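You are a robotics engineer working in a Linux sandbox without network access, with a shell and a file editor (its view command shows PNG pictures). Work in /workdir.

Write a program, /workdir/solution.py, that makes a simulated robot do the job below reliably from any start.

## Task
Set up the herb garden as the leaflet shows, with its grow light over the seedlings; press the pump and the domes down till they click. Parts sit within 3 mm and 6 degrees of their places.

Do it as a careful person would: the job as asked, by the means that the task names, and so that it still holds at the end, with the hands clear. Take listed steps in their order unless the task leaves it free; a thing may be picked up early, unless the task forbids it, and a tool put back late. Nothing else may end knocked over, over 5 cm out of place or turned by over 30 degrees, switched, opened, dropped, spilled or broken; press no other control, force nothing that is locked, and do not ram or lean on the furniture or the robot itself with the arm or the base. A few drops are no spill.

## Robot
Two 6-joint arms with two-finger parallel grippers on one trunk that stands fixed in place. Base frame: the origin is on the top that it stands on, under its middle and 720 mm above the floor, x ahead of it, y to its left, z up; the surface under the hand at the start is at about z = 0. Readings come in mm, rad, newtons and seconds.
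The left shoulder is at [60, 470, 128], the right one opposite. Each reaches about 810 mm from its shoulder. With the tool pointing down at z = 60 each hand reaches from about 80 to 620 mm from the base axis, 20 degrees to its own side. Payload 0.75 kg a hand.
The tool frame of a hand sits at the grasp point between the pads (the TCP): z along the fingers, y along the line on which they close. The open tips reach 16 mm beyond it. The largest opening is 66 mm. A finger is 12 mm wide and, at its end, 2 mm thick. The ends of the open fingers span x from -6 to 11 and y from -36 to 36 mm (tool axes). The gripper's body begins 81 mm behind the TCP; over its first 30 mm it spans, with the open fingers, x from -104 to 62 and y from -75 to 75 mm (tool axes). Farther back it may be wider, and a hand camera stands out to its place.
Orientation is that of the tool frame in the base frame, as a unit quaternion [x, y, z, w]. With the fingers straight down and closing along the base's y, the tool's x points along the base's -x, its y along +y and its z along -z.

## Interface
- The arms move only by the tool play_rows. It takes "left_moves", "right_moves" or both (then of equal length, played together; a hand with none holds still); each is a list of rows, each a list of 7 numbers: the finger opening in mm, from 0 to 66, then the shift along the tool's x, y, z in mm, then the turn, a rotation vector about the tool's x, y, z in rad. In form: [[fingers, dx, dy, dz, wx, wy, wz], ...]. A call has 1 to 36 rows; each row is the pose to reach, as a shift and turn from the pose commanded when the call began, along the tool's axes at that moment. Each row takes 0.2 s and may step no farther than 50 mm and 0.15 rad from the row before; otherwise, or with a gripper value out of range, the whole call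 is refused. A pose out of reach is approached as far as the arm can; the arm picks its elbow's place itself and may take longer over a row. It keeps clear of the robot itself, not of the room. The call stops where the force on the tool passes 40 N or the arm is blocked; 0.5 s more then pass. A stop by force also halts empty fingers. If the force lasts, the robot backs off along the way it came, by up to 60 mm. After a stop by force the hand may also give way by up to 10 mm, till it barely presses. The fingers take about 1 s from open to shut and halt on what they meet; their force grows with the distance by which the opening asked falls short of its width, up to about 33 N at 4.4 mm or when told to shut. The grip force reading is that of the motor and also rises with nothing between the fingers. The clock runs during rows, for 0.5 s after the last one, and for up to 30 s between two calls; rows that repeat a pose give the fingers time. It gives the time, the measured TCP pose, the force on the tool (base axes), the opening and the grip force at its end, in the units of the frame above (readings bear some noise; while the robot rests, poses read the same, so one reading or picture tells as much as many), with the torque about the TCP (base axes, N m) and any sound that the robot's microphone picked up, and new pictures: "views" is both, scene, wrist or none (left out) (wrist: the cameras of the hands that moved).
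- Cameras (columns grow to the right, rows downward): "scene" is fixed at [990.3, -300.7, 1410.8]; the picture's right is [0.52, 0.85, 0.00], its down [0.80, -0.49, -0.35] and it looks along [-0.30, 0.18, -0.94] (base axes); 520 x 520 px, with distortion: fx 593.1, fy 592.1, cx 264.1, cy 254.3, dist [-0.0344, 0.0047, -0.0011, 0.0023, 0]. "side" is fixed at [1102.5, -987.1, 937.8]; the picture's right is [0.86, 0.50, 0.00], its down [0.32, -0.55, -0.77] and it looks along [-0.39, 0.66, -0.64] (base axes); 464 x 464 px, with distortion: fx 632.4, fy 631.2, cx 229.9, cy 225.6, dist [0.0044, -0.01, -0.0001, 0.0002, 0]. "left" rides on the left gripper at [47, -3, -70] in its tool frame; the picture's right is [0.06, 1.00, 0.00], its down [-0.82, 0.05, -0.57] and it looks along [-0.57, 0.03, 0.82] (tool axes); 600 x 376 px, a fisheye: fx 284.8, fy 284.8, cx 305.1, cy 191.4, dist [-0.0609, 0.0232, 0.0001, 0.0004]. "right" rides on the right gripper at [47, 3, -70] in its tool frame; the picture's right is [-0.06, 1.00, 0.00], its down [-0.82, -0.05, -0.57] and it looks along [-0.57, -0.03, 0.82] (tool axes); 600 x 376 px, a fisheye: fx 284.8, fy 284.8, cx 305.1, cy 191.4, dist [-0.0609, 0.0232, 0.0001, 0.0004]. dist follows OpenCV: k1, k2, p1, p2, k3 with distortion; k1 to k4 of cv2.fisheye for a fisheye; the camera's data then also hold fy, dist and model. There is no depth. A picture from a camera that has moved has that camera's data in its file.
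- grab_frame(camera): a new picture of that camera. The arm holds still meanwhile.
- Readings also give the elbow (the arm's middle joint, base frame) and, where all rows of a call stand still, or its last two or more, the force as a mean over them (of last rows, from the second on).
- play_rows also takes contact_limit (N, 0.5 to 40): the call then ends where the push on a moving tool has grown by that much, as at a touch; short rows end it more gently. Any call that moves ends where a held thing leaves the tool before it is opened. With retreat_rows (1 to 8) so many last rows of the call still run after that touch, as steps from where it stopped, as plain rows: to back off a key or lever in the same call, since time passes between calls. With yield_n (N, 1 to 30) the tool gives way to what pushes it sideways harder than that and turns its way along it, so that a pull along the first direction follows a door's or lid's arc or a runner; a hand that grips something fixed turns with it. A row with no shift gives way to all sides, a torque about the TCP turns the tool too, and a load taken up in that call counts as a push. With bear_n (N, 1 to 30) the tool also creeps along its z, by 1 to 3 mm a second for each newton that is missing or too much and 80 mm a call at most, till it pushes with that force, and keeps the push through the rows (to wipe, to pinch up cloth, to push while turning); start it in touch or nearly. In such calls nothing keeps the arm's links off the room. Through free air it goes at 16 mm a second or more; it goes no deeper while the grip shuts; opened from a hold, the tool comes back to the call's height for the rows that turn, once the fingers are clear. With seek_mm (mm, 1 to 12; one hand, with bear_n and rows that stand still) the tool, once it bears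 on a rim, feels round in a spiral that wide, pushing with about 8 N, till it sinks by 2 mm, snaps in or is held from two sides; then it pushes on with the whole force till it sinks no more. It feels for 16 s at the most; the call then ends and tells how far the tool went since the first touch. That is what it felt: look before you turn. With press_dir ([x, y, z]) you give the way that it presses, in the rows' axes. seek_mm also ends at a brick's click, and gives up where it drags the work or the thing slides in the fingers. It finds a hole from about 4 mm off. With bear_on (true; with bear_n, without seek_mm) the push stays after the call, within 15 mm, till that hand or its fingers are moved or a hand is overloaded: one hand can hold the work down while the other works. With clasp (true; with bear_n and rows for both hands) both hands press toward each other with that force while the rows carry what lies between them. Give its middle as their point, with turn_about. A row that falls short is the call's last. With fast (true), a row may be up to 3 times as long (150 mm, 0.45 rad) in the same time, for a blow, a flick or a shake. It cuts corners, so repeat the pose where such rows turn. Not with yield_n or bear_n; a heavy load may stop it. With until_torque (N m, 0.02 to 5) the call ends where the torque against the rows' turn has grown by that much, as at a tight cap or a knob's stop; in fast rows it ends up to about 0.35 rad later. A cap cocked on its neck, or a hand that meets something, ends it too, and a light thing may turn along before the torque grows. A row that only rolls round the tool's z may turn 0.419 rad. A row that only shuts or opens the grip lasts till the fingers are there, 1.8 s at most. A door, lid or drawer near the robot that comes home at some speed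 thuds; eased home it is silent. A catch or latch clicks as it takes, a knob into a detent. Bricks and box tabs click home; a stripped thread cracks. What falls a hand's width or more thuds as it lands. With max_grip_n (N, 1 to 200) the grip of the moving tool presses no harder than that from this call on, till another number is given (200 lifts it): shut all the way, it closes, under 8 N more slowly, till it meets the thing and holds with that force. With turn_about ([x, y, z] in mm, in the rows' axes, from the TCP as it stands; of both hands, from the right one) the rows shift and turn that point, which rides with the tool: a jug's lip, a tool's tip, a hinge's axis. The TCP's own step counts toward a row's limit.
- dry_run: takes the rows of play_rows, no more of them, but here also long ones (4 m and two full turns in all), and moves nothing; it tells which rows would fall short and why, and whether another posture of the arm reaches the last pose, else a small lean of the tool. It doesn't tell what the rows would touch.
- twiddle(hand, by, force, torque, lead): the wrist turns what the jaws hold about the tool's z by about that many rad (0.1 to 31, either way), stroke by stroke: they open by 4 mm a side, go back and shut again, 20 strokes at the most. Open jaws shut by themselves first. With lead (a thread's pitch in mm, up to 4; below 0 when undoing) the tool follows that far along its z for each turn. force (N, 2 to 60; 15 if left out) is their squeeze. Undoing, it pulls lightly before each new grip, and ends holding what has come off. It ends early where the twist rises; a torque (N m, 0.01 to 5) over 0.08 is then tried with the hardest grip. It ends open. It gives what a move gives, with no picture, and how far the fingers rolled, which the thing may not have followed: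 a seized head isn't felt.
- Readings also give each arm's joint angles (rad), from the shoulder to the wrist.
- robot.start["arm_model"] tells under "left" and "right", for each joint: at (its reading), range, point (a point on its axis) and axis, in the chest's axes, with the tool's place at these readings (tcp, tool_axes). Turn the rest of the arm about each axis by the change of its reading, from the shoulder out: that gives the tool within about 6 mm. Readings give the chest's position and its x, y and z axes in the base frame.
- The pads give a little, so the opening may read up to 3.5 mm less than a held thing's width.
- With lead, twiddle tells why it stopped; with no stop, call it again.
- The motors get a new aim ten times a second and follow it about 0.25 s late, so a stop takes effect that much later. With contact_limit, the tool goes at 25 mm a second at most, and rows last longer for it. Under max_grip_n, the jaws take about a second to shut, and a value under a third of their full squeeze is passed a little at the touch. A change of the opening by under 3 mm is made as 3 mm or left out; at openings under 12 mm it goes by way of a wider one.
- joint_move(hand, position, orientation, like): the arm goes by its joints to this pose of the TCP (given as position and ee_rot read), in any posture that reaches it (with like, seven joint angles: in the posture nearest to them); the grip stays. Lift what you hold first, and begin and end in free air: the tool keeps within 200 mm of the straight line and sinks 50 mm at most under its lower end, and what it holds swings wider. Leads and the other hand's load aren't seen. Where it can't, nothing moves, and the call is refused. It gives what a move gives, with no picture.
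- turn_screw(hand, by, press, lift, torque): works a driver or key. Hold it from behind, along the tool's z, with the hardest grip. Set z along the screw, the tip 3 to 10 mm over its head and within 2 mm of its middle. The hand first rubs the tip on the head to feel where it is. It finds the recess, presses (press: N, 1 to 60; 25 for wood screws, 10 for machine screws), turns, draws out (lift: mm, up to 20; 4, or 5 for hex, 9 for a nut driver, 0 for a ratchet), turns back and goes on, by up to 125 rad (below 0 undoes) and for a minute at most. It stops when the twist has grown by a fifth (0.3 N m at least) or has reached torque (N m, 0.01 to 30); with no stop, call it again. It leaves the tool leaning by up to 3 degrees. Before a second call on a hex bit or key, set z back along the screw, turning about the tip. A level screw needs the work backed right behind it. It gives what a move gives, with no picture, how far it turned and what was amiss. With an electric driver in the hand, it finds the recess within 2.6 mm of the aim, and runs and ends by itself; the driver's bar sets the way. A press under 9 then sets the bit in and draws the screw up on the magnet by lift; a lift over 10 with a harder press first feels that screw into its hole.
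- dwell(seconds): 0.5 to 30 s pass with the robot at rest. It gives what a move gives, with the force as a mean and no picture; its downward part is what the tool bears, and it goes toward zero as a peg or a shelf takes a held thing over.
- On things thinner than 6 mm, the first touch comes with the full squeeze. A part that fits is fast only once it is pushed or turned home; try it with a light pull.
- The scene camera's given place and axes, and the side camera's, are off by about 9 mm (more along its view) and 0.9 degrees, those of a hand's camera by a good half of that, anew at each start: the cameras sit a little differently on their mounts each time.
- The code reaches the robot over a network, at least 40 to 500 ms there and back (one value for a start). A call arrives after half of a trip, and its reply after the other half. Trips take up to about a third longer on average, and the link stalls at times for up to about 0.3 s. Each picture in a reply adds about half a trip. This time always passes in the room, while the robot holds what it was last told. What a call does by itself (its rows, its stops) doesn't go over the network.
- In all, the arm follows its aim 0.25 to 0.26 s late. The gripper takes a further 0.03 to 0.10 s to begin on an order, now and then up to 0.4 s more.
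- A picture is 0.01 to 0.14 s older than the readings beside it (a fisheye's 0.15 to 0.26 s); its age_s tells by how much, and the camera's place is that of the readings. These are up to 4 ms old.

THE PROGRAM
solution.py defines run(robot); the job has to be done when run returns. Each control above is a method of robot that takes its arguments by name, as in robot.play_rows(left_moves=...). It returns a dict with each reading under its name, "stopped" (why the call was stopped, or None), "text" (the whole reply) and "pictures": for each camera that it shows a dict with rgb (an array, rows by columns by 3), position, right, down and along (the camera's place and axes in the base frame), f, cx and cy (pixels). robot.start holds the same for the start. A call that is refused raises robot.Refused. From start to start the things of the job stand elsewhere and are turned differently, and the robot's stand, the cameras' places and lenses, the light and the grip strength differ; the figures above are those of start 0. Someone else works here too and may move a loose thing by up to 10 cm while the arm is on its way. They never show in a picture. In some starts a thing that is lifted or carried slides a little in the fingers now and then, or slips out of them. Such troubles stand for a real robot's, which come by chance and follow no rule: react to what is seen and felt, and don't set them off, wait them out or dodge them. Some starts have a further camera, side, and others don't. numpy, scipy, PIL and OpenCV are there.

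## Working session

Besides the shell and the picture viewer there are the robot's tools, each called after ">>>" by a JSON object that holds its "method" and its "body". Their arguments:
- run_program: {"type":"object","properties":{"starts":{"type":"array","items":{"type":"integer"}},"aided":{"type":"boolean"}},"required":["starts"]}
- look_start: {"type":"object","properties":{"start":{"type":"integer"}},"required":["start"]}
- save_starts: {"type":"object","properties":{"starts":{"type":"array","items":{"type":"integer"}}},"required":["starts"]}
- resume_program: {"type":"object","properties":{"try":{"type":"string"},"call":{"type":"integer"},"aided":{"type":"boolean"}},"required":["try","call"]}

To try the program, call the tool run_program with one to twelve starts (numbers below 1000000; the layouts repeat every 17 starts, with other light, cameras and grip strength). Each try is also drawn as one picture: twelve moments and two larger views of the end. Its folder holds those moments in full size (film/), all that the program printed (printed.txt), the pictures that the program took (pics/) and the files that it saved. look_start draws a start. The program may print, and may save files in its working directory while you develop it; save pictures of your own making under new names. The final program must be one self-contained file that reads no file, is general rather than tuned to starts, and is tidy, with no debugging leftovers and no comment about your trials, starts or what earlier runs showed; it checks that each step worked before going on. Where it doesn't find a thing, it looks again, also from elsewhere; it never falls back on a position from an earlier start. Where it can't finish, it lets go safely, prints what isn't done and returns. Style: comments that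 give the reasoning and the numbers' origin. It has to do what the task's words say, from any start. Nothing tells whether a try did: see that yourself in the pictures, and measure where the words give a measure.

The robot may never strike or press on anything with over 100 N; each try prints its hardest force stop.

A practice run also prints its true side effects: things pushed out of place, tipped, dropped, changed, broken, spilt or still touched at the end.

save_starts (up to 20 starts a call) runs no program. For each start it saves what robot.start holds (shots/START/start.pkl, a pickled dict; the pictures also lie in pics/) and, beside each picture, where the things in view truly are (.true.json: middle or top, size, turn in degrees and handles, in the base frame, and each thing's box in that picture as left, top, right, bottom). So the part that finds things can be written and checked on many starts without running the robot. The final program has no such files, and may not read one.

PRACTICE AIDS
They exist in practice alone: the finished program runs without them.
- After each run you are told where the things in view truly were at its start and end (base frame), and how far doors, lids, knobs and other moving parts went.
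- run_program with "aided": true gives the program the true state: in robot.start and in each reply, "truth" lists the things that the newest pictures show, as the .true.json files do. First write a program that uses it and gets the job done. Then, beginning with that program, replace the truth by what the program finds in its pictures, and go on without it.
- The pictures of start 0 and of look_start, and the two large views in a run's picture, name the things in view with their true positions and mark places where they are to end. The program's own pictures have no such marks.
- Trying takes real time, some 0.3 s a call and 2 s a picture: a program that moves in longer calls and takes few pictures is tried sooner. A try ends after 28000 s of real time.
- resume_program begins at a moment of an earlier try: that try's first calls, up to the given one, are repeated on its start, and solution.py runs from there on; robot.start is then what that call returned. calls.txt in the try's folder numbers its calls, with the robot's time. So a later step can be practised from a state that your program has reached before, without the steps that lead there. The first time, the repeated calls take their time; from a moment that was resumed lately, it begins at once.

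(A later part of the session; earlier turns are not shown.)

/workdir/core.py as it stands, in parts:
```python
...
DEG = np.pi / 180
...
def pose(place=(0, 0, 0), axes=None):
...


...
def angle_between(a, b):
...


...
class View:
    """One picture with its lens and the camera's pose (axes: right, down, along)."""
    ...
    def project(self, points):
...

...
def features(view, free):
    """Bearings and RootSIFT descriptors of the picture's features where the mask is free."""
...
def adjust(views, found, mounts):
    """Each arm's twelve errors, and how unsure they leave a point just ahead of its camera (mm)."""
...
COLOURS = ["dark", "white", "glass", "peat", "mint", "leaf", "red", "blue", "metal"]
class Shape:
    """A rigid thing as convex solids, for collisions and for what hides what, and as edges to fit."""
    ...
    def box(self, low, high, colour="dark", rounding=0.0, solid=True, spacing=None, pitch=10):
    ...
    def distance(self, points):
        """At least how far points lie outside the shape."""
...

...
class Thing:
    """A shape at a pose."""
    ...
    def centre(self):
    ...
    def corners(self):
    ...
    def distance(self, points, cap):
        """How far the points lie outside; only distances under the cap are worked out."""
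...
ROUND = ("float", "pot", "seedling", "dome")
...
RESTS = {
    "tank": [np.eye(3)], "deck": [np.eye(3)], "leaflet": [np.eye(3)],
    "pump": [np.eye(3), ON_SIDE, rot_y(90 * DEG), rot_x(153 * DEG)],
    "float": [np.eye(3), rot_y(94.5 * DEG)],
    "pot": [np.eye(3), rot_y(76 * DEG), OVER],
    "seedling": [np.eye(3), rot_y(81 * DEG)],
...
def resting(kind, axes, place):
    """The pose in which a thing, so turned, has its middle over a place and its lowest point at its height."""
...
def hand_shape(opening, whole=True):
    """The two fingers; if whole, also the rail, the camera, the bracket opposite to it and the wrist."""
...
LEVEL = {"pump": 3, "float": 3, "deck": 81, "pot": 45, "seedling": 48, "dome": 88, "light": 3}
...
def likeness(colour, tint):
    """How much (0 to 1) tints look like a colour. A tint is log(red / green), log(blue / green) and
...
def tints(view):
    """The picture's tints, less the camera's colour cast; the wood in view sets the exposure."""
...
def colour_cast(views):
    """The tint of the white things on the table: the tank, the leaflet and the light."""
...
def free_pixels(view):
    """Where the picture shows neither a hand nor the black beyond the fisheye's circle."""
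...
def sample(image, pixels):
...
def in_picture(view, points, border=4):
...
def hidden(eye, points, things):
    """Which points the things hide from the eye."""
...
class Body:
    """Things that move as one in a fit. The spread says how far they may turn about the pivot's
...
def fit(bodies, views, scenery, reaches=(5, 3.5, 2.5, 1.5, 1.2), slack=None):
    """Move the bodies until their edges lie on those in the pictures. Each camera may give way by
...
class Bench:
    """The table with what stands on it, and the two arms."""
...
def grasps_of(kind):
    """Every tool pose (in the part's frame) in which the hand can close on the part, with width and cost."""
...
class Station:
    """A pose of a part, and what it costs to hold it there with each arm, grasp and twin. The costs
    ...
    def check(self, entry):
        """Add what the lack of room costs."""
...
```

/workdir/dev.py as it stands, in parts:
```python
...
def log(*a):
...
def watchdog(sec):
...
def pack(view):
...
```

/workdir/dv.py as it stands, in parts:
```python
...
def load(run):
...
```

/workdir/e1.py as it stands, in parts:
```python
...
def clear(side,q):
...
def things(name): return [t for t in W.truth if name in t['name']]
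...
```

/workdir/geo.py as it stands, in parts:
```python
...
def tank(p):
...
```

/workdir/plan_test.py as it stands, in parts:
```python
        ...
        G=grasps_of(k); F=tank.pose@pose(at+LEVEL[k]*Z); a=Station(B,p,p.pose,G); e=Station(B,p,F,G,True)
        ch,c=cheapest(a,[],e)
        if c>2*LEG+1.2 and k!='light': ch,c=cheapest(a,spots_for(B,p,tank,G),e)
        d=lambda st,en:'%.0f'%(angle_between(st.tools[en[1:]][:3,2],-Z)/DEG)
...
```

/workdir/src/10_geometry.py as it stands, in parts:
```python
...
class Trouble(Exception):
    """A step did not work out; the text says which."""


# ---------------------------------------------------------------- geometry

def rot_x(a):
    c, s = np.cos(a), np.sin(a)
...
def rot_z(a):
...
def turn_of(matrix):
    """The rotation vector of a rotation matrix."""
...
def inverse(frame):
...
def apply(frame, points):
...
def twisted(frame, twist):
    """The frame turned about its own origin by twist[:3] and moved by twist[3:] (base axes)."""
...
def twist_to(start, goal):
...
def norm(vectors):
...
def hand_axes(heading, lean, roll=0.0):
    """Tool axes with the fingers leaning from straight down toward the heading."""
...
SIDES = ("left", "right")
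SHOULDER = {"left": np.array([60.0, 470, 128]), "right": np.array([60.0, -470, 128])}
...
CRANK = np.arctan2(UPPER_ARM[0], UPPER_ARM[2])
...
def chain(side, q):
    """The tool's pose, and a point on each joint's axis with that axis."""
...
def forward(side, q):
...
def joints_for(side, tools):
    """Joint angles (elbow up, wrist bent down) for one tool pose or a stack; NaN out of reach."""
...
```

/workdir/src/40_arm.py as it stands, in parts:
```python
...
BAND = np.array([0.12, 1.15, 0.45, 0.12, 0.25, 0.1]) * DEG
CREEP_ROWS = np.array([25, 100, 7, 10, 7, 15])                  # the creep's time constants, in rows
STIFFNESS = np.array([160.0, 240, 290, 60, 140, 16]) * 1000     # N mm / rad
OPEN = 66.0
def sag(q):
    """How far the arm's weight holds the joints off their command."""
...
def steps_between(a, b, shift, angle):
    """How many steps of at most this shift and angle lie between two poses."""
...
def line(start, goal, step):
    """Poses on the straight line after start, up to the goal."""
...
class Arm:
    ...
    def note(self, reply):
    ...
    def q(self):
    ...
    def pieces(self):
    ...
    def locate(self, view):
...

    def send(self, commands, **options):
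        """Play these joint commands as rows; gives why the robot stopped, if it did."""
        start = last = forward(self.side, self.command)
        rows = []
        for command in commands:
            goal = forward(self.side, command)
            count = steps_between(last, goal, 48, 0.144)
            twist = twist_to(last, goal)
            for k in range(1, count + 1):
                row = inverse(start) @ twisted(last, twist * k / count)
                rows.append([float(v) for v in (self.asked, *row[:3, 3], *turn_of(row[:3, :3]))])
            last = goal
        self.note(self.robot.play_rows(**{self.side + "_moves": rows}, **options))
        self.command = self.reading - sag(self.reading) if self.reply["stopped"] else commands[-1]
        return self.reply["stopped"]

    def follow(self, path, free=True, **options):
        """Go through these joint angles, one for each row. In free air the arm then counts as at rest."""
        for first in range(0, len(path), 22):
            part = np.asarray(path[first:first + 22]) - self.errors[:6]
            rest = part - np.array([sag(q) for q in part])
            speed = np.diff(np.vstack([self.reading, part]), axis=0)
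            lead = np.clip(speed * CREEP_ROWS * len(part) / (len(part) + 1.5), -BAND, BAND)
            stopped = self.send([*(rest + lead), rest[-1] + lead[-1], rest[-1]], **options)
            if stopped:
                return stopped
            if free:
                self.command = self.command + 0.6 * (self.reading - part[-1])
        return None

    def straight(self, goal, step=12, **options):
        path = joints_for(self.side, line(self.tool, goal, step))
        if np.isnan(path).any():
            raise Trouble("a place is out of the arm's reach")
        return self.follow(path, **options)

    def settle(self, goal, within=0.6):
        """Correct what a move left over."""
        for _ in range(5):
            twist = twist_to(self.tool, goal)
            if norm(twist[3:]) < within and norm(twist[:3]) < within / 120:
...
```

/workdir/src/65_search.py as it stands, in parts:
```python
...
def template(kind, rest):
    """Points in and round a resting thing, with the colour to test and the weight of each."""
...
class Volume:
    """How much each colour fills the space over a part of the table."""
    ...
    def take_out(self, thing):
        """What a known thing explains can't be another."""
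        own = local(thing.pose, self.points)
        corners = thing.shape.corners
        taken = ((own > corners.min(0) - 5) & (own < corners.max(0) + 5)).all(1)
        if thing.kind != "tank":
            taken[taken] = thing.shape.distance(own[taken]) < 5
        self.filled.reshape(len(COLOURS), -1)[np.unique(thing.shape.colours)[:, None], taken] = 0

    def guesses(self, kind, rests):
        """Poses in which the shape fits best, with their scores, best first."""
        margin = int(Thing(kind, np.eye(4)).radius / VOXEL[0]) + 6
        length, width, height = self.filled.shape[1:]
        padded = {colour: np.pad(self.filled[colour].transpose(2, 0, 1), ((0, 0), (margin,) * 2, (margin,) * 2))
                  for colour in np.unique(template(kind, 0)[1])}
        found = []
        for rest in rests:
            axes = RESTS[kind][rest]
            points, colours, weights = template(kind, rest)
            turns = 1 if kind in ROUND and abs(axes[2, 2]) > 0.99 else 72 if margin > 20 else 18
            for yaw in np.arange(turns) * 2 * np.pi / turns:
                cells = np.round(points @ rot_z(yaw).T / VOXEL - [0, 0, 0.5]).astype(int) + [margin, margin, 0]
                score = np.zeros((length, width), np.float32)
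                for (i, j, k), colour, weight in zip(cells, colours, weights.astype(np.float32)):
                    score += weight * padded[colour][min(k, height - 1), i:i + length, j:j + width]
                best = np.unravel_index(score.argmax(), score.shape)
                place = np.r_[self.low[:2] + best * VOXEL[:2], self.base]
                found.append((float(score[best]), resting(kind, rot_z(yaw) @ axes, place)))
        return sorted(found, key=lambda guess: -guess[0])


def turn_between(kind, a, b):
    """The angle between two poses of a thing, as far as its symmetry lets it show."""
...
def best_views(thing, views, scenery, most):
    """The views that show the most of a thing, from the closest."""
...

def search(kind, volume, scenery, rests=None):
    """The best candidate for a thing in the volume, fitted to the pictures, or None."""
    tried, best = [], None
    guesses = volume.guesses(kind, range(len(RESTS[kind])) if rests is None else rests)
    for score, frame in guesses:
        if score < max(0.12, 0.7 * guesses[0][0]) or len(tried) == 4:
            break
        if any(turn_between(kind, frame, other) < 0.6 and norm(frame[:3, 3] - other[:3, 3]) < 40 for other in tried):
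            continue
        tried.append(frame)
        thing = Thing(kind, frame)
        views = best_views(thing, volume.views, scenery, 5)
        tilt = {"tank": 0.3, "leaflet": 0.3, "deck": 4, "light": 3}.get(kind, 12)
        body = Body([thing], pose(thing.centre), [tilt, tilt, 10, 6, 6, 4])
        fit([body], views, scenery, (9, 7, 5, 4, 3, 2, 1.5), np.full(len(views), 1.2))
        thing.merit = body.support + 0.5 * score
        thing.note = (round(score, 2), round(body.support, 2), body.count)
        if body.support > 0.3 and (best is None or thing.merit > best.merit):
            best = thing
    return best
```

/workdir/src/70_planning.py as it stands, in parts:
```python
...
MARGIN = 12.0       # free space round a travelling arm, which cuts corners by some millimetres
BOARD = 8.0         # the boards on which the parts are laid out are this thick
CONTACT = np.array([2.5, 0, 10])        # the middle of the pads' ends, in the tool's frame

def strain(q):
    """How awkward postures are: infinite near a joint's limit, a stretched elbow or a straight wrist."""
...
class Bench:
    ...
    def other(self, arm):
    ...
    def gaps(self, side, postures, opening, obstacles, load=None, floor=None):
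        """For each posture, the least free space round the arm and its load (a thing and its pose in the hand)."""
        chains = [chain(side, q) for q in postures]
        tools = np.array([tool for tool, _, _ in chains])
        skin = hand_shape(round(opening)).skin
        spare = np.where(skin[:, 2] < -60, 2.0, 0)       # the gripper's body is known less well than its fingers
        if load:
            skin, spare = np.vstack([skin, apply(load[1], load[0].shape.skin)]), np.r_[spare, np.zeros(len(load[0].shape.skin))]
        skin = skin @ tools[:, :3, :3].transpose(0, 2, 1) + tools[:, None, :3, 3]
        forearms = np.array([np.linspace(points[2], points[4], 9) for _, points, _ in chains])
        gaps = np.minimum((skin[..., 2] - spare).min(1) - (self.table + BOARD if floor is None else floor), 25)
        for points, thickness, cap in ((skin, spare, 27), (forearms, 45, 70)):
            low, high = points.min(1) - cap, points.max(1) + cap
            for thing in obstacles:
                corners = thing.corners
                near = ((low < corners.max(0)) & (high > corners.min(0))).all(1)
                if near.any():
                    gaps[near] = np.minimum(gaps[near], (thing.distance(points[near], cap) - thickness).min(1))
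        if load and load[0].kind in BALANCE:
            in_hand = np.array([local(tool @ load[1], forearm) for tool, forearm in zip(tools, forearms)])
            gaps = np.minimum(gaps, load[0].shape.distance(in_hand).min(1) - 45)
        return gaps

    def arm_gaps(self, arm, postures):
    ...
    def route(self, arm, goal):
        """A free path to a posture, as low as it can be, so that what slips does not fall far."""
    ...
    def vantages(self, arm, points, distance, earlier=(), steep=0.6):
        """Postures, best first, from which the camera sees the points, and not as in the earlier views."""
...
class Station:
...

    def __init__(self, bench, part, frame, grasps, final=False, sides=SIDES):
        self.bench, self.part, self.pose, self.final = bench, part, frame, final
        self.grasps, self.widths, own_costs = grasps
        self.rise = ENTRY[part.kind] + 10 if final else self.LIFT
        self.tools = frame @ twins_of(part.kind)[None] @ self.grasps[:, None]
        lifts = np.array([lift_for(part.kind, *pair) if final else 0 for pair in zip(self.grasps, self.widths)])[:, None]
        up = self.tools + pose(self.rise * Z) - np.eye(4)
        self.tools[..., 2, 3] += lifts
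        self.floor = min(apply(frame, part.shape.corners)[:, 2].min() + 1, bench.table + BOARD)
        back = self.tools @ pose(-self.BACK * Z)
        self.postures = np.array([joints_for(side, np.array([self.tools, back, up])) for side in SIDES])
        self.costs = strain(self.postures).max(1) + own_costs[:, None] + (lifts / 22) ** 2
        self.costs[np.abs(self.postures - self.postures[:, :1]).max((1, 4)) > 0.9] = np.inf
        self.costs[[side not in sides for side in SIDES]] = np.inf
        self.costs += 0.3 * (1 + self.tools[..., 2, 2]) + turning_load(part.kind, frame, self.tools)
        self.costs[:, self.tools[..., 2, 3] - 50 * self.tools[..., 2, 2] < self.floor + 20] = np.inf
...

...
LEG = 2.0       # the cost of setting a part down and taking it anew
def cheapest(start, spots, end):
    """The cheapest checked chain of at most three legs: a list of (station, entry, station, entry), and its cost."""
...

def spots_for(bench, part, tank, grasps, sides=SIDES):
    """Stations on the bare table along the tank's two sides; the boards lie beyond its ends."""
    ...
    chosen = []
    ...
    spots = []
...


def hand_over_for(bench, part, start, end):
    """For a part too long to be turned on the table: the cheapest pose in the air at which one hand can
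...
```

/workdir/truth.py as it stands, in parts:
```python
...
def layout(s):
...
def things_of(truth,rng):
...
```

```bash
cd /workdir; cat > /tmp/d.py <<'E'
import sys; sys.path.insert(0,'/workdir')
from truth import *
class R0: pass
for s in (5,9,10,12):
    rob=R0(); rob.start=pickle.load(open(f'shots/{s}/start.pkl','rb')); B=Bench(rob); B.things=things_of(layout(s),np.random.default_rng(s))
    B.things.append(Thing('chair',np.eye(4),Shape().box((275,-1000,0),(360,min(-500,min(t.corners[:,1].min() for t in B.things)-10),165),pitch=200)))
    K=lambda k:[t for t in B.things if t.kind==k]; tank=K('tank')[0]; p=K('deck')[0]; G=grasps_of('deck')
    a=Station(B,p,p.pose,G); e=Station(B,p,tank.pose@pose(81*Z),G,True); a0=a.costs.copy(); e0=e.costs.copy()
    print(s,len(G[0]),p.corners[:,1].min())
    for g in range(len(G[0])):
        if G[0][g][0,3]<0 and np.isfinite(e0[1,g,0]):
            a.check((1,g,0)); e.check((1,g,0)); print('  ',G[0][g][:3,3].round(),G[0][g][:3,2].round(2),'%.1f %.1f | %.1f %.1f'%(a0[1,g,0],a.costs[1,g,0],e0[1,g,0],e.costs[1,g,0]),e.postures[1,2,g,0].round(1)) if g%2 or s!=9 else 0
print(sorted(set((angle_between(G[0][:,:3,2],-Z)/DEG).round())))
E
python3 /tmp/d.py | cut -c1-120 | awk 'NR<45 || /^[0-9\[]/'
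```

```text
5 120 -358.4153510107398
   [-111.    8.   19.] [ 0.   -0.97 -0.26] inf inf | 2.1 inf [ 1.2  0.8  1.1 -1.4  1.3  1.9]
   [-111.    7.   20.] [ 0.   -0.92 -0.38] inf inf | 1.9 inf [ 1.2  0.8  1.1 -1.2  1.3  1.8]
   [-111.    9.   15.] [ 0.   -0.92 -0.38] inf inf | 1.9 inf [ 1.2  0.8  1.1 -1.2  1.2 -1.4]
   [-111.   11.   20.] [ 0.   -0.97 -0.26] inf inf | 2.6 inf [ 1.2  0.8  1.1 -1.4  1.3  1.9]
   [-111.   11.   21.] [ 0.   -0.92 -0.38] inf inf | 2.4 inf [ 1.2  0.8  1.1 -1.2  1.3  1.8]
   [-111.   13.   16.] [ 0.   -0.92 -0.38] inf inf | 2.4 inf [ 1.2  0.8  1.1 -1.2  1.3 -1.4]
   [-111.   10.   22.] [ 0.   -0.87 -0.5 ] 2.6 2.6 | 2.2 inf [ 1.1  0.8  1.  -1.1  1.2  1.6]
   [-111.   12.   18.] [ 0.   -0.87 -0.5 ] 2.3 inf | 2.2 inf [ 1.2  0.8  1.1 -1.1  1.2 -1.5]
   [-111.    8.   24.] [ 0.   -0.79 -0.61] 2.4 2.4 | 2.0 inf [ 1.1  0.8  1.  -0.9  1.3  1.5]
   [-111.   11.   20.] [ 0.   -0.79 -0.61] 2.2 inf | 2.0 inf [ 1.1  0.7  1.  -0.9  1.3 -1.6]
   [-111.    7.   25.] [ 0.   -0.71 -0.71] 2.4 2.4 | 1.8 inf [ 1.1  0.8  0.9 -0.8  1.3  1.4]
   [-111.   11.   21.] [ 0.   -0.71 -0.71] 2.3 2.3 | 1.8 inf [ 1.1  0.8  0.9 -0.8  1.3 -1.7]
   [-111.    6.   25.] [ 0.   -0.61 -0.79] 2.2 2.2 | 1.8 inf [ 1.1  0.8  0.7 -0.6  1.4  1.3]
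   [-111.   10.   22.] [ 0.   -0.61 -0.79] 2.2 2.2 | 1.7 inf [ 1.1  0.8  0.8 -0.6  1.4 -1.8]
   [-111.    4.   26.] [ 0.   -0.5  -0.87] 1.9 1.9 | 2.2 inf [ 1.   0.9  0.6 -0.5  1.5  1.2]
   [-111.    8.   24.] [ 0.   -0.5  -0.87] 2.0 2.0 | 2.1 inf [ 1.   0.9  0.6 -0.5  1.5 -2. ]
9 120 -460.9384394016195
   [-111.    7.   20.] [ 0.   -0.92 -0.38] inf inf | 2.0 3.0 [ 1.1  0.4  1.8 -1.5  1.   2.1]
   [-111.    1.   23.] [ 0.   -0.38 -0.92] 1.3 inf | 1.0 1.9 [ 0.8  0.4  1.3 -0.3  1.2  1. ]
   [-111.   -0.   23.] [ 0.   -0.26 -0.97] 0.9 inf | 0.9 1.9 [ 0.8  0.5  1.2 -0.2  1.3  0.9]
   [-111.   -1.   23.] [ 0.   -0.13 -0.99] 0.9 inf | 0.9 1.8 [ 0.8  0.6  1.1 -0.1  1.4  0.8]
   [-111.   -2.   23.] [ 0.  0. -1.] 0.9 inf | 0.9 1.7 [0.7 0.6 0.9 0.  1.6 0.8]
   [-111.   -4.   23.] [ 0.    0.13 -0.99] 0.9 inf | 1.2 2.2 [0.7 0.8 0.7 0.1 1.8 0.8]
   [-111.   11.   21.] [ 0.   -0.92 -0.38] inf inf | 2.5 3.4 [ 1.1  0.4  1.8 -1.5  1.   2.1]
   [-111.   10.   22.] [ 0.   -0.87 -0.5 ] inf inf | 2.2 3.1 [ 1.   0.3  1.7 -1.3  0.9  1.9]
   [-111.    8.   24.] [ 0.   -0.79 -0.61] inf inf | 2.0 2.9 [ 1.   0.3  1.7 -1.1  0.9  1.7]
   [-111.    7.   25.] [ 0.   -0.71 -0.71] inf inf | 1.8 2.7 [ 1.   0.3  1.6 -0.9  0.9  1.5]
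   [-111.    6.   25.] [ 0.   -0.61 -0.79] inf inf | 1.7 2.5 [ 0.9  0.4  1.5 -0.7  1.   1.3]
   [-111.    4.   26.] [ 0.   -0.5  -0.87] 2.1 inf | 1.5 2.3 [ 0.9  0.4  1.4 -0.5  1.1  1.1]
   [-111.    2.   27.] [ 0.   -0.38 -0.92] 1.7 inf | 1.4 2.1 [ 0.8  0.4  1.3 -0.3  1.2  1. ]
   [-111.    1.   27.] [ 0.   -0.26 -0.97] 1.4 inf | 1.4 1.9 [ 0.8  0.5  1.2 -0.2  1.3  0.9]
   [-111.   -1.   27.] [ 0.   -0.13 -0.99] 1.3 inf | 1.3 1.8 [ 0.8  0.6  1.  -0.1  1.5  0.8]
   [-111.   -2.   26.] [ 0.  0. -1.] 1.3 inf | 1.3 1.7 [0.7 0.6 0.9 0.  1.6 0.8]
   [-111.   -4.   26.] [ 0.    0.13 -0.99] 1.3 inf | 1.7 2.2 [0.7 0.8 0.7 0.1 1.8 0.8]
10 120 -327.7753317750677
   [-111.    8.   19.] [ 0.   -0.97 -0.26] 2.3 inf | 2.2 3.3 [ 1.   0.7  1.4 -1.6  0.9  2. ]
   [-111.    7.   20.] [ 0.   -0.92 -0.38] 2.1 inf | 2.0 3.0 [ 1.   0.6  1.3 -1.4  0.8  1.8]
   [-111.    9.   15.] [ 0.   -0.92 -0.38] 1.8 inf | 2.0 3.0 [ 1.   0.6  1.4 -1.4  0.8 -1.3]
   [-111.   11.   20.] [ 0.   -0.97 -0.26] 2.7 inf | 2.7 3.6 [ 1.   0.6  1.4 -1.6  0.9  2. ]
   [-111.   11.   21.] [ 0.   -0.92 -0.38] 2.5 inf | 2.4 3.3 [ 1.   0.6  1.4 -1.4  0.8  1.8]
   [-111.   13.   16.] [ 0.   -0.92 -0.38] 2.2 inf | 2.4 3.3 [ 1.   0.6  1.4 -1.4  0.8 -1.3]
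   [-111.   10.   22.] [ 0.   -0.87 -0.5 ] 2.3 inf | 2.2 3.1 [ 1.   0.6  1.3 -1.2  0.8  1.6]
   [-111.   12.   18.] [ 0.   -0.87 -0.5 ] 2.1 inf | 2.2 3.1 [ 1.   0.6  1.3 -1.2  0.8 -1.6]
12 120 -592.9384394016196
[np.float64(0.0), np.float64(8.0), np.float64(15.0), np.float64(23.0), np.float64(30.0), np.float64(38.0), np.float64(45
```

```bash
cd /workdir; python3 - <<'E'
s=open('src/70_planning.py').read()
s=s.replace("(forearms, 45, 70))","(forearms, FOREARM_GIRTH, 70))").replace("load[0].shape.distance(in_hand).min(1) - 45)","(load[0].shape.distance(in_hand) - FOREARM_GIRTH).min(1))")
s=s.replace("CONTACT = np.array(","FOREARM_GIRTH = np.linspace(45, 33, 9)  # radii from the elbow to the wrist\nCONTACT = np.array(")
a=s.index("def spots_for"); b=s.index("def hand_over_for")
s=s[:a]+'''def spots_for(bench, part, tank, grasps, anywhere):
    """Stations at which a part can be set down. The table is bare along the tank's two sides; anywhere
    else a board's edge may lie under the part, which only flat parts don't mind."""
    obstacles = [thing for thing in bench.things if thing is not part]
    places = apply(tank.pose, [(x, sign * y, 0) for x in (-65, 0, 65) for sign in (1, -1) for y in (105, 130, 155)])
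    if anywhere:
        ends = [thing.centre[1] for thing in bench.things if thing.kind in LEVEL] + [-330, 330]
        places = np.vstack([places, bench.random.uniform([300, min(ends), bench.table], [610, max(ends), bench.table], (150, 3))])
    bare = np.arange(len(places)) < 18
    room = np.min([thing.distance(places + 25 * Z, 90) for thing in obstacles], 0) - 0.05 * np.abs(places[:, 0] - 350) + 40 * bare
    chosen = []
    for i in np.argsort(-room):
        if places[i, 0] < 630 and all(norm(places[i] - places[j]) > (50 if bare[i] else 80) for j in chosen):
            chosen.append(i)
    spots = []
    for i, rest in itertools.product(chosen[:12 if anywhere else 4], RESTS[part.kind][:3 if part.kind == "pump" else 2]):
        upright = abs(rest[2, 2]) > 0.99
        for yaw in [0] if upright and part.kind in ROUND else np.arange(8) * np.pi / (8 if upright and part.kind == "pump" else 4):
            frame = resting(part.kind, rot_z(yaw) @ rest, places[i])
            skin = apply(frame, part.shape.skin)
            if skin[:, 0].max() < 670 and min(thing.distance(skin, 20).min() for thing in obstacles) > MARGIN:
                spots.append(Station(bench, part, frame, grasps))
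                spots[-1].costs += 0.3 * (not upright) + (not bare[i]) * (2 if upright and part.kind in ROUND else 0.5)
    return spots


def plan_for(bench, part, tank, start, end):
    """The first leg of the cheapest way from the start to the end, or None."""
    grasps = start.grasps, start.widths, start.own_costs
    legs, cost = cheapest(start, [], end)
    for anywhere, enough in ((False, 2 * LEG + 1.5), (True, 12)):
        if cost > enough and (part.kind != "light" or anywhere):
            legs, cost = min((legs, cost), cheapest(start, spots_for(bench, part, tank, grasps, anywhere), end), key=lambda plan: plan[1])
    return legs, cost


'''+s[b:]
s=s.replace("self.grasps, self.widths, own_costs = grasps","self.grasps, self.widths, self.own_costs = grasps").replace("+ own_costs[:, None]","+ self.own_costs[:, None]")
s=s.replace("final=False, sides=SIDES):","final=False):").replace("        self.costs[[side not in sides for side in SIDES]] = np.inf\n","")
open('src/70_planning.py','w').write(s)

s=open('src/40_arm.py').read()
a=s.index("    def send(self")
s=s[:a]+'''    def send(self, commands, **options):
        """Play these joint commands as rows."""
        start = last = forward(self.side, self.command)
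        rows = []
        for command in commands:
            goal = forward(self.side, command)
            count = steps_between(last, goal, 48, 0.144)
            twist = twist_to(last, goal)
            for k in range(1, count + 1):
                row = inverse(start) @ twisted(last, twist * k / count)
                rows.append([float(v) for v in (self.asked, *row[:3, 3], *turn_of(row[:3, :3]))])
            last = goal
        self.note(self.robot.play_rows(**{self.side + "_moves": rows}, **options))
        self.command = commands[-1]
        if self.reply["stopped"]:
            self.command = self.reading - sag(self.reading)
            raise Stopped(self.reply["stopped"])

    def follow(self, path, free=True):
        """Go through these joint angles, one for each row. In free air, what the arm then misses its
        goal by is a load or a slip in the books of its command, and is allowed for from then on."""
        for part in np.array_split(np.asarray(path) - self.errors[:6], 1 + len(path) // 27):
            rest = part - np.array([sag(q) for q in part])
            speed = np.diff(np.vstack([self.reading, part]), axis=0)
            lead = np.clip(speed * CREEP_ROWS * len(part) / (len(part) + 1.5), -BAND, BAND)
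            self.send([*(rest + lead), rest[-1] + lead[-1], rest[-1]])
            if free:
                self.command = self.command + 0.6 * (self.reading - part[-1])

    def straight(self, goal, step=12, free=True):
        path = joints_for(self.side, line(self.tool, goal, step))
        if np.isnan(path).any() or (path[:, 2] < CRANK + 0.12).any():
            raise Trouble("a place is out of the arm's reach")
        self.follow(path, free)

    def settle(self, goal, within):
        """Move to a pose and correct what the move left over; height matters less than the rest."""
        for _ in range(6):
            twist = twist_to(self.tool, goal)
            if norm(twist[3:] * [1, 1, 0.4]) < within and norm(twist[:3]) < within / 120:
                return
            self.straight(goal)

    def push(self, q, point, force):
        """Stay at a posture and push with a force (a vector) at a point. Each joint's spring is wound up
        by its share of the force; a command that merely lies deeper would also shove sideways."""
        _, points, axes = chain(self.side, q)
        reading = q - self.errors[:6]
        self.send([reading - sag(reading) + np.sum(axes * np.cross(point - points, force), 1) / STIFFNESS] * 4)

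    def fingers(self, opening, **options):
        self.asked = float(np.clip(opening, 0, OPEN))
        self.send([self.command] * 2, **options)
'''
open('src/40_arm.py','w').write(s)
s=open('src/10_geometry.py').read()
s=s.replace('''the text says which."""
''','''the text says which."""


class Stopped(Trouble):
    """The robot ended a move early."""
''')
open('src/10_geometry.py','w').write(s)

s=open('src/65_search.py').read()
a=s.index("def search(")
s=s[:a]+'''def presence(thing, views, scenery):
    """How much the pictures show the thing's own colours where it is thought to be; None if they don't show that place."""
    points, colours, weights = template(thing.kind, 0)
    inside = weights > 0
    points = apply(thing.pose @ inverse(resting(thing.kind, RESTS[thing.kind][0], np.zeros(3))), points[inside])
    colours, weights, shown, total = colours[inside], weights[inside], 0.0, 0.0
    for view in views:
        seen = in_picture(view, points) & (norm(points - view.place) < 450)
        seen[seen] = ~hidden(view.place, points[seen], [other for other in scenery + view.cover if other is not thing])
        if seen.any():
            tint = sample(tints(view), view.project(points[seen])[None])[0]
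            shown += sum((weights[seen] * likeness(COLOURS[colour], tint))[colours[seen] == colour].sum() for colour in set(colours))
            total += weights[seen].sum()
    return shown / total if total > 0.5 else None


def search(kind, volume, scenery):
    """The best candidate for a thing in the volume, fitted to the pictures, or None."""
    guesses = volume.guesses(kind)
    least = max(0.12, 0.65 * guesses[0][0])
    tried, best, best_merit = [], None, 0.0
    for score, frame in sorted(guesses, key=lambda guess: guess[1][2, 2] < 0.99):       # upright is always tried
        twin = any(turn_between(kind, frame, other) < 0.6 and norm(frame[:3, 3] - other[:3, 3]) < 40 for other in tried)
        if score < least or twin or sum(other[2, 2] < 0.99 for other in tried) == 3 or len(tried) == 5:
            continue
        tried.append(frame)
        thing = Thing(kind, frame)
        views = best_views(thing, volume.views, scenery, 5)
        tilt = {"tank": 0.3, "leaflet": 0.3, "deck": 4, "light": 3}.get(kind, 12)
        body = Body([thing], pose(thing.centre), [tilt, tilt, 10, 6, 6, 4])
        fit([body], views, scenery, (9, 7, 5, 4, 3, 2, 1.5), np.full(len(views), 1.2))
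        shown = presence(thing, views, scenery) or 0
        thing.note = (round(score, 2), round(float(body.support), 2), round(float(shown), 2), body.count)
        if body.support > 0.35 and shown > 0.3 and body.support + 0.5 * score > best_merit:
            best, best_merit = thing, body.support + 0.5 * score
    return best
'''
s=s.replace("def guesses(self, kind, rests):","def guesses(self, kind):").replace('''        for rest in rests:
            axes = RESTS[kind][rest]
''','''        for rest, axes in enumerate(RESTS[kind]):
''')
s=s.replace("        corners = thing.shape.corners\n        taken = ((own > corners.min(0) - 5) & (own < corners.max(0) + 5)).all(1)","        taken = ((own > thing.low - 5) & (own < thing.high + 5)).all(1)")
open('src/65_search.py','w').write(s)
E
cat > src/80_survey.py <<'E'


# ------------------------------------------------------- looking at the table

STOCK = {"tank": 1, "leaflet": 1, "deck": 1, "light": 1, "pot": 3, "pump": 1, "float": 1, "dome": 3, "seedling": 3}
TABLE_LOW, TABLE_HIGH = np.array([150, -660]), np.array([720, 660])     # as far as the arms could work

# Postures of the right arm for the first look round; the left arm mirrors them. They turn every joint
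# widely, for the calibration, and keep the hand 170 mm up, over all that lies on the table. Each gives
# waist angle, reach and height of the hand, heading of its lean off the waist, lean and roll.
ROUND_TRIP = [(0, 380, 240, 0, 10, 0), (-5, 520, 200, 0, 25, 0), (-8, 470, 270, 0, 25, 120), (-12, 330, 270, 0, 5, 165),
              (12, 430, 300, 0, 20, 150), (25, 560, 230, 35, 35, 60), (30, 590, 260, 0, 45, 160), (48, 500, 280, 0, 30, 130),
              (45, 600, 260, 0, 55, 0), (35, 430, 220, -40, 15, -50), (42, 520, 210, 0, 10, -100), (20, 500, 190, -55, 30, -150),
              (45, 380, 260, 0, 5, -150), (28, 330, 330, 0, 45, 0), (8, 450, 260, 50, 40, 100), (20, 360, 200, 0, -10, 170),
              (15, 300, 270, 0, -10, 0)]


def round_trip_posture(side, waist, reach, height, heading, lean, roll):
    waist, heading, roll = np.array([waist, heading, roll]) * (DEG if side == "right" else -DEG)
    place = SHOULDER[side] * [1, 1, 0] + [reach * np.cos(waist), reach * np.sin(waist), height]
    return joints_for(side, pose(place, hand_axes(waist + heading, lean * DEG, roll - heading)))


def right_edge(views, height):
    """The y of the table's right end: the line on which the pictures agree that wood and floor meet."""
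    xs, ys = np.r_[170:320:10, 600:680:10], np.arange(-700, -440, 2.0)
    points = np.stack([*np.meshgrid(xs, ys, indexing="ij"), np.full((len(xs), len(ys)), height)], -1)
    steps, counts = np.zeros((len(ys) - 4, 3)), np.full(len(ys) - 4, 20.0)
    for view in views:
        pixels = view.project(points)
        seen = in_picture(view, points) & (sample(free_pixels(view), pixels) > 0) & (norm(points - view.place) < 600)
        tint = sample(tints(view), pixels)
        seen = seen[:, 4:] & seen[:, :-4]
        steps += (np.clip((tint[:, 4:] - tint[:, :-4]) * [1, 1, 0.3], -0.1, 0.1) * seen[..., None]).sum(0)
        counts += seen.sum(0)
    return ys[2 + (norm(steps) / counts).argmax()]


class Watcher(Bench):
    """Moves the arms through free air, and keeps what is known of the table true."""

    def __init__(self, robot):
        super().__init__(robot)
        self.garden = []        # the tank and the parts that are in it

    @property
    def tank(self):
        return self.garden[0]

    def go(self, arm, goal):
        path = self.route(arm, goal)
        if path is None and not self.other(arm).held:
            self.park(self.other(arm))
            path = self.route(arm, goal)
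        if path is None:
            raise Trouble(f"no free way for the {arm.side} arm")
        if path:
            arm.follow(path)

    def park(self, arm):
        """Take an arm out of the other one's way."""
        goal = round_trip_posture(arm.side, 5, 330, 270, 0, 10, np.clip(arm.q[5] / DEG, -120, 120) * (1 if arm.side == "right" else -1))
        if np.abs(goal - arm.q)[:5].max() > 0.05:
            path = self.route(arm, goal)
            if path is None:
                raise Trouble(f"the {arm.side} arm can't get clear")
            arm.follow(path)

    def look(self, arm):
        view = View(arm.side, self.robot.grab_frame(camera=arm.side)["pictures"][arm.side])
        view.q = arm.reading
        view.cover = [Thing("fingers", arm.tool, hand_shape(round(arm.opening), False)), *self.other(arm).pieces()]
        arm.locate(view)
        return view

    def go_and_look(self, arm, points, distance, earlier=(), steep=0.6):
        """A view of the points from a new side, or None if there is no way to one."""
        for goal in itertools.islice(self.vantages(arm, points, distance, earlier, steep), 3):
            path = self.route(arm, goal)
            if path:
                arm.follow(path)
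                return self.look(arm)
        return None

    def study(self, arm, points, distance, count, earlier=(), steep=0.6):
        views = list(earlier)
        for _ in range(count):
            views += filter(None, [self.go_and_look(arm, points, distance, views, steep)])
        return views

    def look_round(self, shuffle=0.0):
        """Pictures of the whole table from both hands; with shuffle, from other places than before."""
        views = []
        for arm in self.arms.values():
            if arm.held:
                continue
            for stop in ROUND_TRIP:
                stop = stop + shuffle * self.random.uniform([-6, -40, 0, -15, -12, -25], [6, 40, 30, 15, 8, 25])
                goal = round_trip_posture(arm.side, *stop)
                path = np.isfinite(strain(goal)) and self.arm_gaps(arm, [goal])[0] > MARGIN and self.route(arm, goal)
                if path:
                    arm.follow(path)
                    views.append(self.look(arm))
            self.park(arm)
        return views

    def calibrate(self, views):
        mounts = {side: arm.mount for side, arm in self.arms.items()}
        errors, unsure = adjust(views, [features(view, free_pixels(view)) for view in views], mounts)
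        for side, arm in self.arms.items():
            own = [view for view in views if view.name == side]
            arm.errors, arm.cast = errors[side], colour_cast(own)
            for view in own:
                arm.locate(view)
                view.cache.clear()
        return unsure

    def survey(self):
        """Calibrate the arms and find everything on the table."""
        # Until then the arms keep over a slab as high as the parts, and off the places where leaflet and chair can be.
        blocks = (((150, -700, 0), (720, 700, 125)), ((0, -350, 0), (190, 350, 270)), ((270, -1000, 0), (365, -490, 165)))
        self.things = [Thing("unknown", np.eye(4), Shape().box(low, high, pitch=500)) for low, high in blocks]
        for arm in self.arms.values():
            self.park(arm)
        views = []
        for attempt in range(3):
            views = views[-34:] + self.look_round(shuffle=attempt > 0)
            self.calibrate(views)
            volume, found = Volume(views, TABLE_LOW, TABLE_HIGH, BOARD / 2), []
            for kind, count in STOCK.items():
                for _ in range(count):
                    thing = search(kind, volume, found)
                    if thing:
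                        found.append(thing)
                        volume.take_out(thing)
            missing = [kind for kind, count in STOCK.items() if sum(thing.kind == kind for thing in found) < count]
            if not missing:
                break
        else:
            raise Trouble("can't find: " + ", ".join(missing))
        self.garden, self.table = found[:1], found[0].pose[2, 3]
        # The back of a chair stands against the table's right end.
        edge = min(right_edge(views, self.table), min(thing.corners[:, 1].min() for thing in found))
        self.things = found + [Thing("chair", np.eye(4), Shape().box((275, -1100, -50), (362, edge + 8, 165), pitch=500))]
E
cat > e4.py <<'E'
SHOTS=[]
def run(robot):
    tm=watchdog(1200); W=Watcher(robot); t0=time.process_time()
    look=W.look
    def lk(arm):
        v=look(arm); d=pack(v); d['cover']=None; d['opening']=arm.opening; d['tag']='cal'; SHOTS.append(d); return v
    W.look=lk
    try:
        W.survey()
        for t in W.things: log(t.kind,t.centre,getattr(t,'note',''))
    except Exception:
        log(traceback.format_exc())
    log('cpu',time.process_time()-t0)
    pickle.dump(dict(shots=SHOTS,truth=robot.start.get('truth'),errors={s:W.arms[s].errors for s in SIDES},mounts={s:W.arms[s].mount for s in SIDES}),open('data.pkl','wb'))
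    tm.cancel()
E
python3 - <<'E'
s=open('/workdir/plan_test.py').read()
s=s.replace('''ch,c=cheapest(a,[],e)
        if c>2*LEG+1.2 and k!='light': ch,c=cheapest(a,spots_for(B,p,tank,G),e)''','''ch,c=plan_for(B,p,tank,a,e) if k!='light' else cheapest(a,[],e)''').replace("min(-500,","min(-540,")
open('/workdir/plan_test.py','w').write(s)
E
python3 build.py e4.py; python3 - <<'E'
import sys; sys.path.insert(0,'/workdir')
from dv import *
class R0: pass
rob=R0(); rob.start=pickle.load(open('shots/0/start.pkl','rb')); W=Watcher(rob)
blocks = (((150, -700, 0), (720, 700, 125)), ((0, -350, 0), (190, 350, 270)), ((270, -1000, 0), (365, -490, 165)))
W.things = [Thing("unknown", np.eye(4), Shape().box(low, high, pitch=500)) for low, high in blocks]
for s in SIDES:
    Q=[round_trip_posture(s,*st) for st in ROUND_TRIP]; print(s,strain(np.array(Q)).round(1),W.gaps(s,Q,66,W.things).round())
E
timeout 300 python3 plan_test.py 5 9 10 12 | sed 's/  */ /g; s/\. /,/g; s/\.\]/]/g'
```

```text
left [0.  0.  0.  0.3 0.2 0.1 0.2 0.1 0.1 0.  0.  0.1 0.2 0.  0.1 inf 0. ] [25. 25. 25. 25. 25. 25. 25. 25. 25. 25. 25. 25. 25. 25. 25. 25. 25.]
right [0.  0.  0.  0.3 0.2 0.1 0.2 0.1 0.1 0.  0.  0.1 0.2 0.  0.1 inf 0. ] [25. 25. 25. 25. 25. 25. 25. 25. 25. 25. 25. 25. 25. 25. 25. 25. 25.]
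5 fl:R23>23+L8>8(4.3) pu:R23>23+L0>0(6.2) de:NONE(inf) po:R30>30(3.5) po:R31>45(4.2) po:R46>46+L39>38(12.8) se:L23>23(3.6) se:L15>15(3.4) se:L15>83(7.4) do:L23>23(2.3) do:L15>15(2.1) do:L8>8(2.0) li:NONE(inf) HO 0[ 0,-12,148] 60[ 54,0,206] (7.1) 8s
9 fl:R45>45(3.3) pu:R15>15(3.0) de:R0>0(4.6) po:R8>8(3.1) po:R23>23(3.3) po:R34>45(5.4) se:L45>45(4.4) se:L30>30(3.8) se:L17>97(9.9) do:L45>45(3.6) do:L30>30(2.5) do:L23>23(2.2) li:NONE(inf) HO 0[ 0,-12,142] 45[ 54,0,207] (6.9) 3s
10 fl:R15>15+L15>15(4.2) pu:R8>8+L15>15(5.5) de:R0>0+R30>30(11.6) po:R38>38(3.8) po:R34>45(4.3) po:R40>38+L8>8(5.9) se:L30>30(3.9) se:L23>23(3.6) se:L17>90(8.6) do:L30>30(3.1) do:L23>23(2.2) do:L24>15(2.1) li:NONE(inf) HO 0[ 0,-12,142] 90[ 61,6,205] (7.0) 4s
12 fl:R45>45(3.3) pu:R23>23(3.2) de:R0>0+L0>0(9.2) po:R15>15(3.2) po:R23>23(3.3) po:R38>38(3.8) se:L45>45(4.4) se:L30>30(3.8) se:L17>97(9.1) do:L45>45(3.6) do:L30>30(2.5) do:L17>23(2.2) li:NONE(inf) HO 0[ 0,-12,142] 45[ 58,0,211] (6.9) 3s
```

```bash
cd /workdir; ls; wc -l src/*.py
```

```text
__pycache__
ba.py
build.py
core.py
dev.py
dv.py
e1.py
e2.py
e3.py
e4.py
fit2.py
fit3.py
fitarm.py
fitj.py
fitj2.py
fric.py
geo.py
kin.py
mont.py
pics
plan_test.py
plot.py
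runs
shots
solution.py
src
start0
tcal.py
truth.py
view
vis.py
  155 src/10_geometry.py
   66 src/20_camera.py
  134 src/30_calibration.py
  139 src/40_arm.py
  145 src/50_shapes.py
  127 src/55_parts.py
  208 src/60_vision.py
  139 src/65_search.py
  315 src/70_planning.py
  144 src/80_survey.py
 1572 total
```

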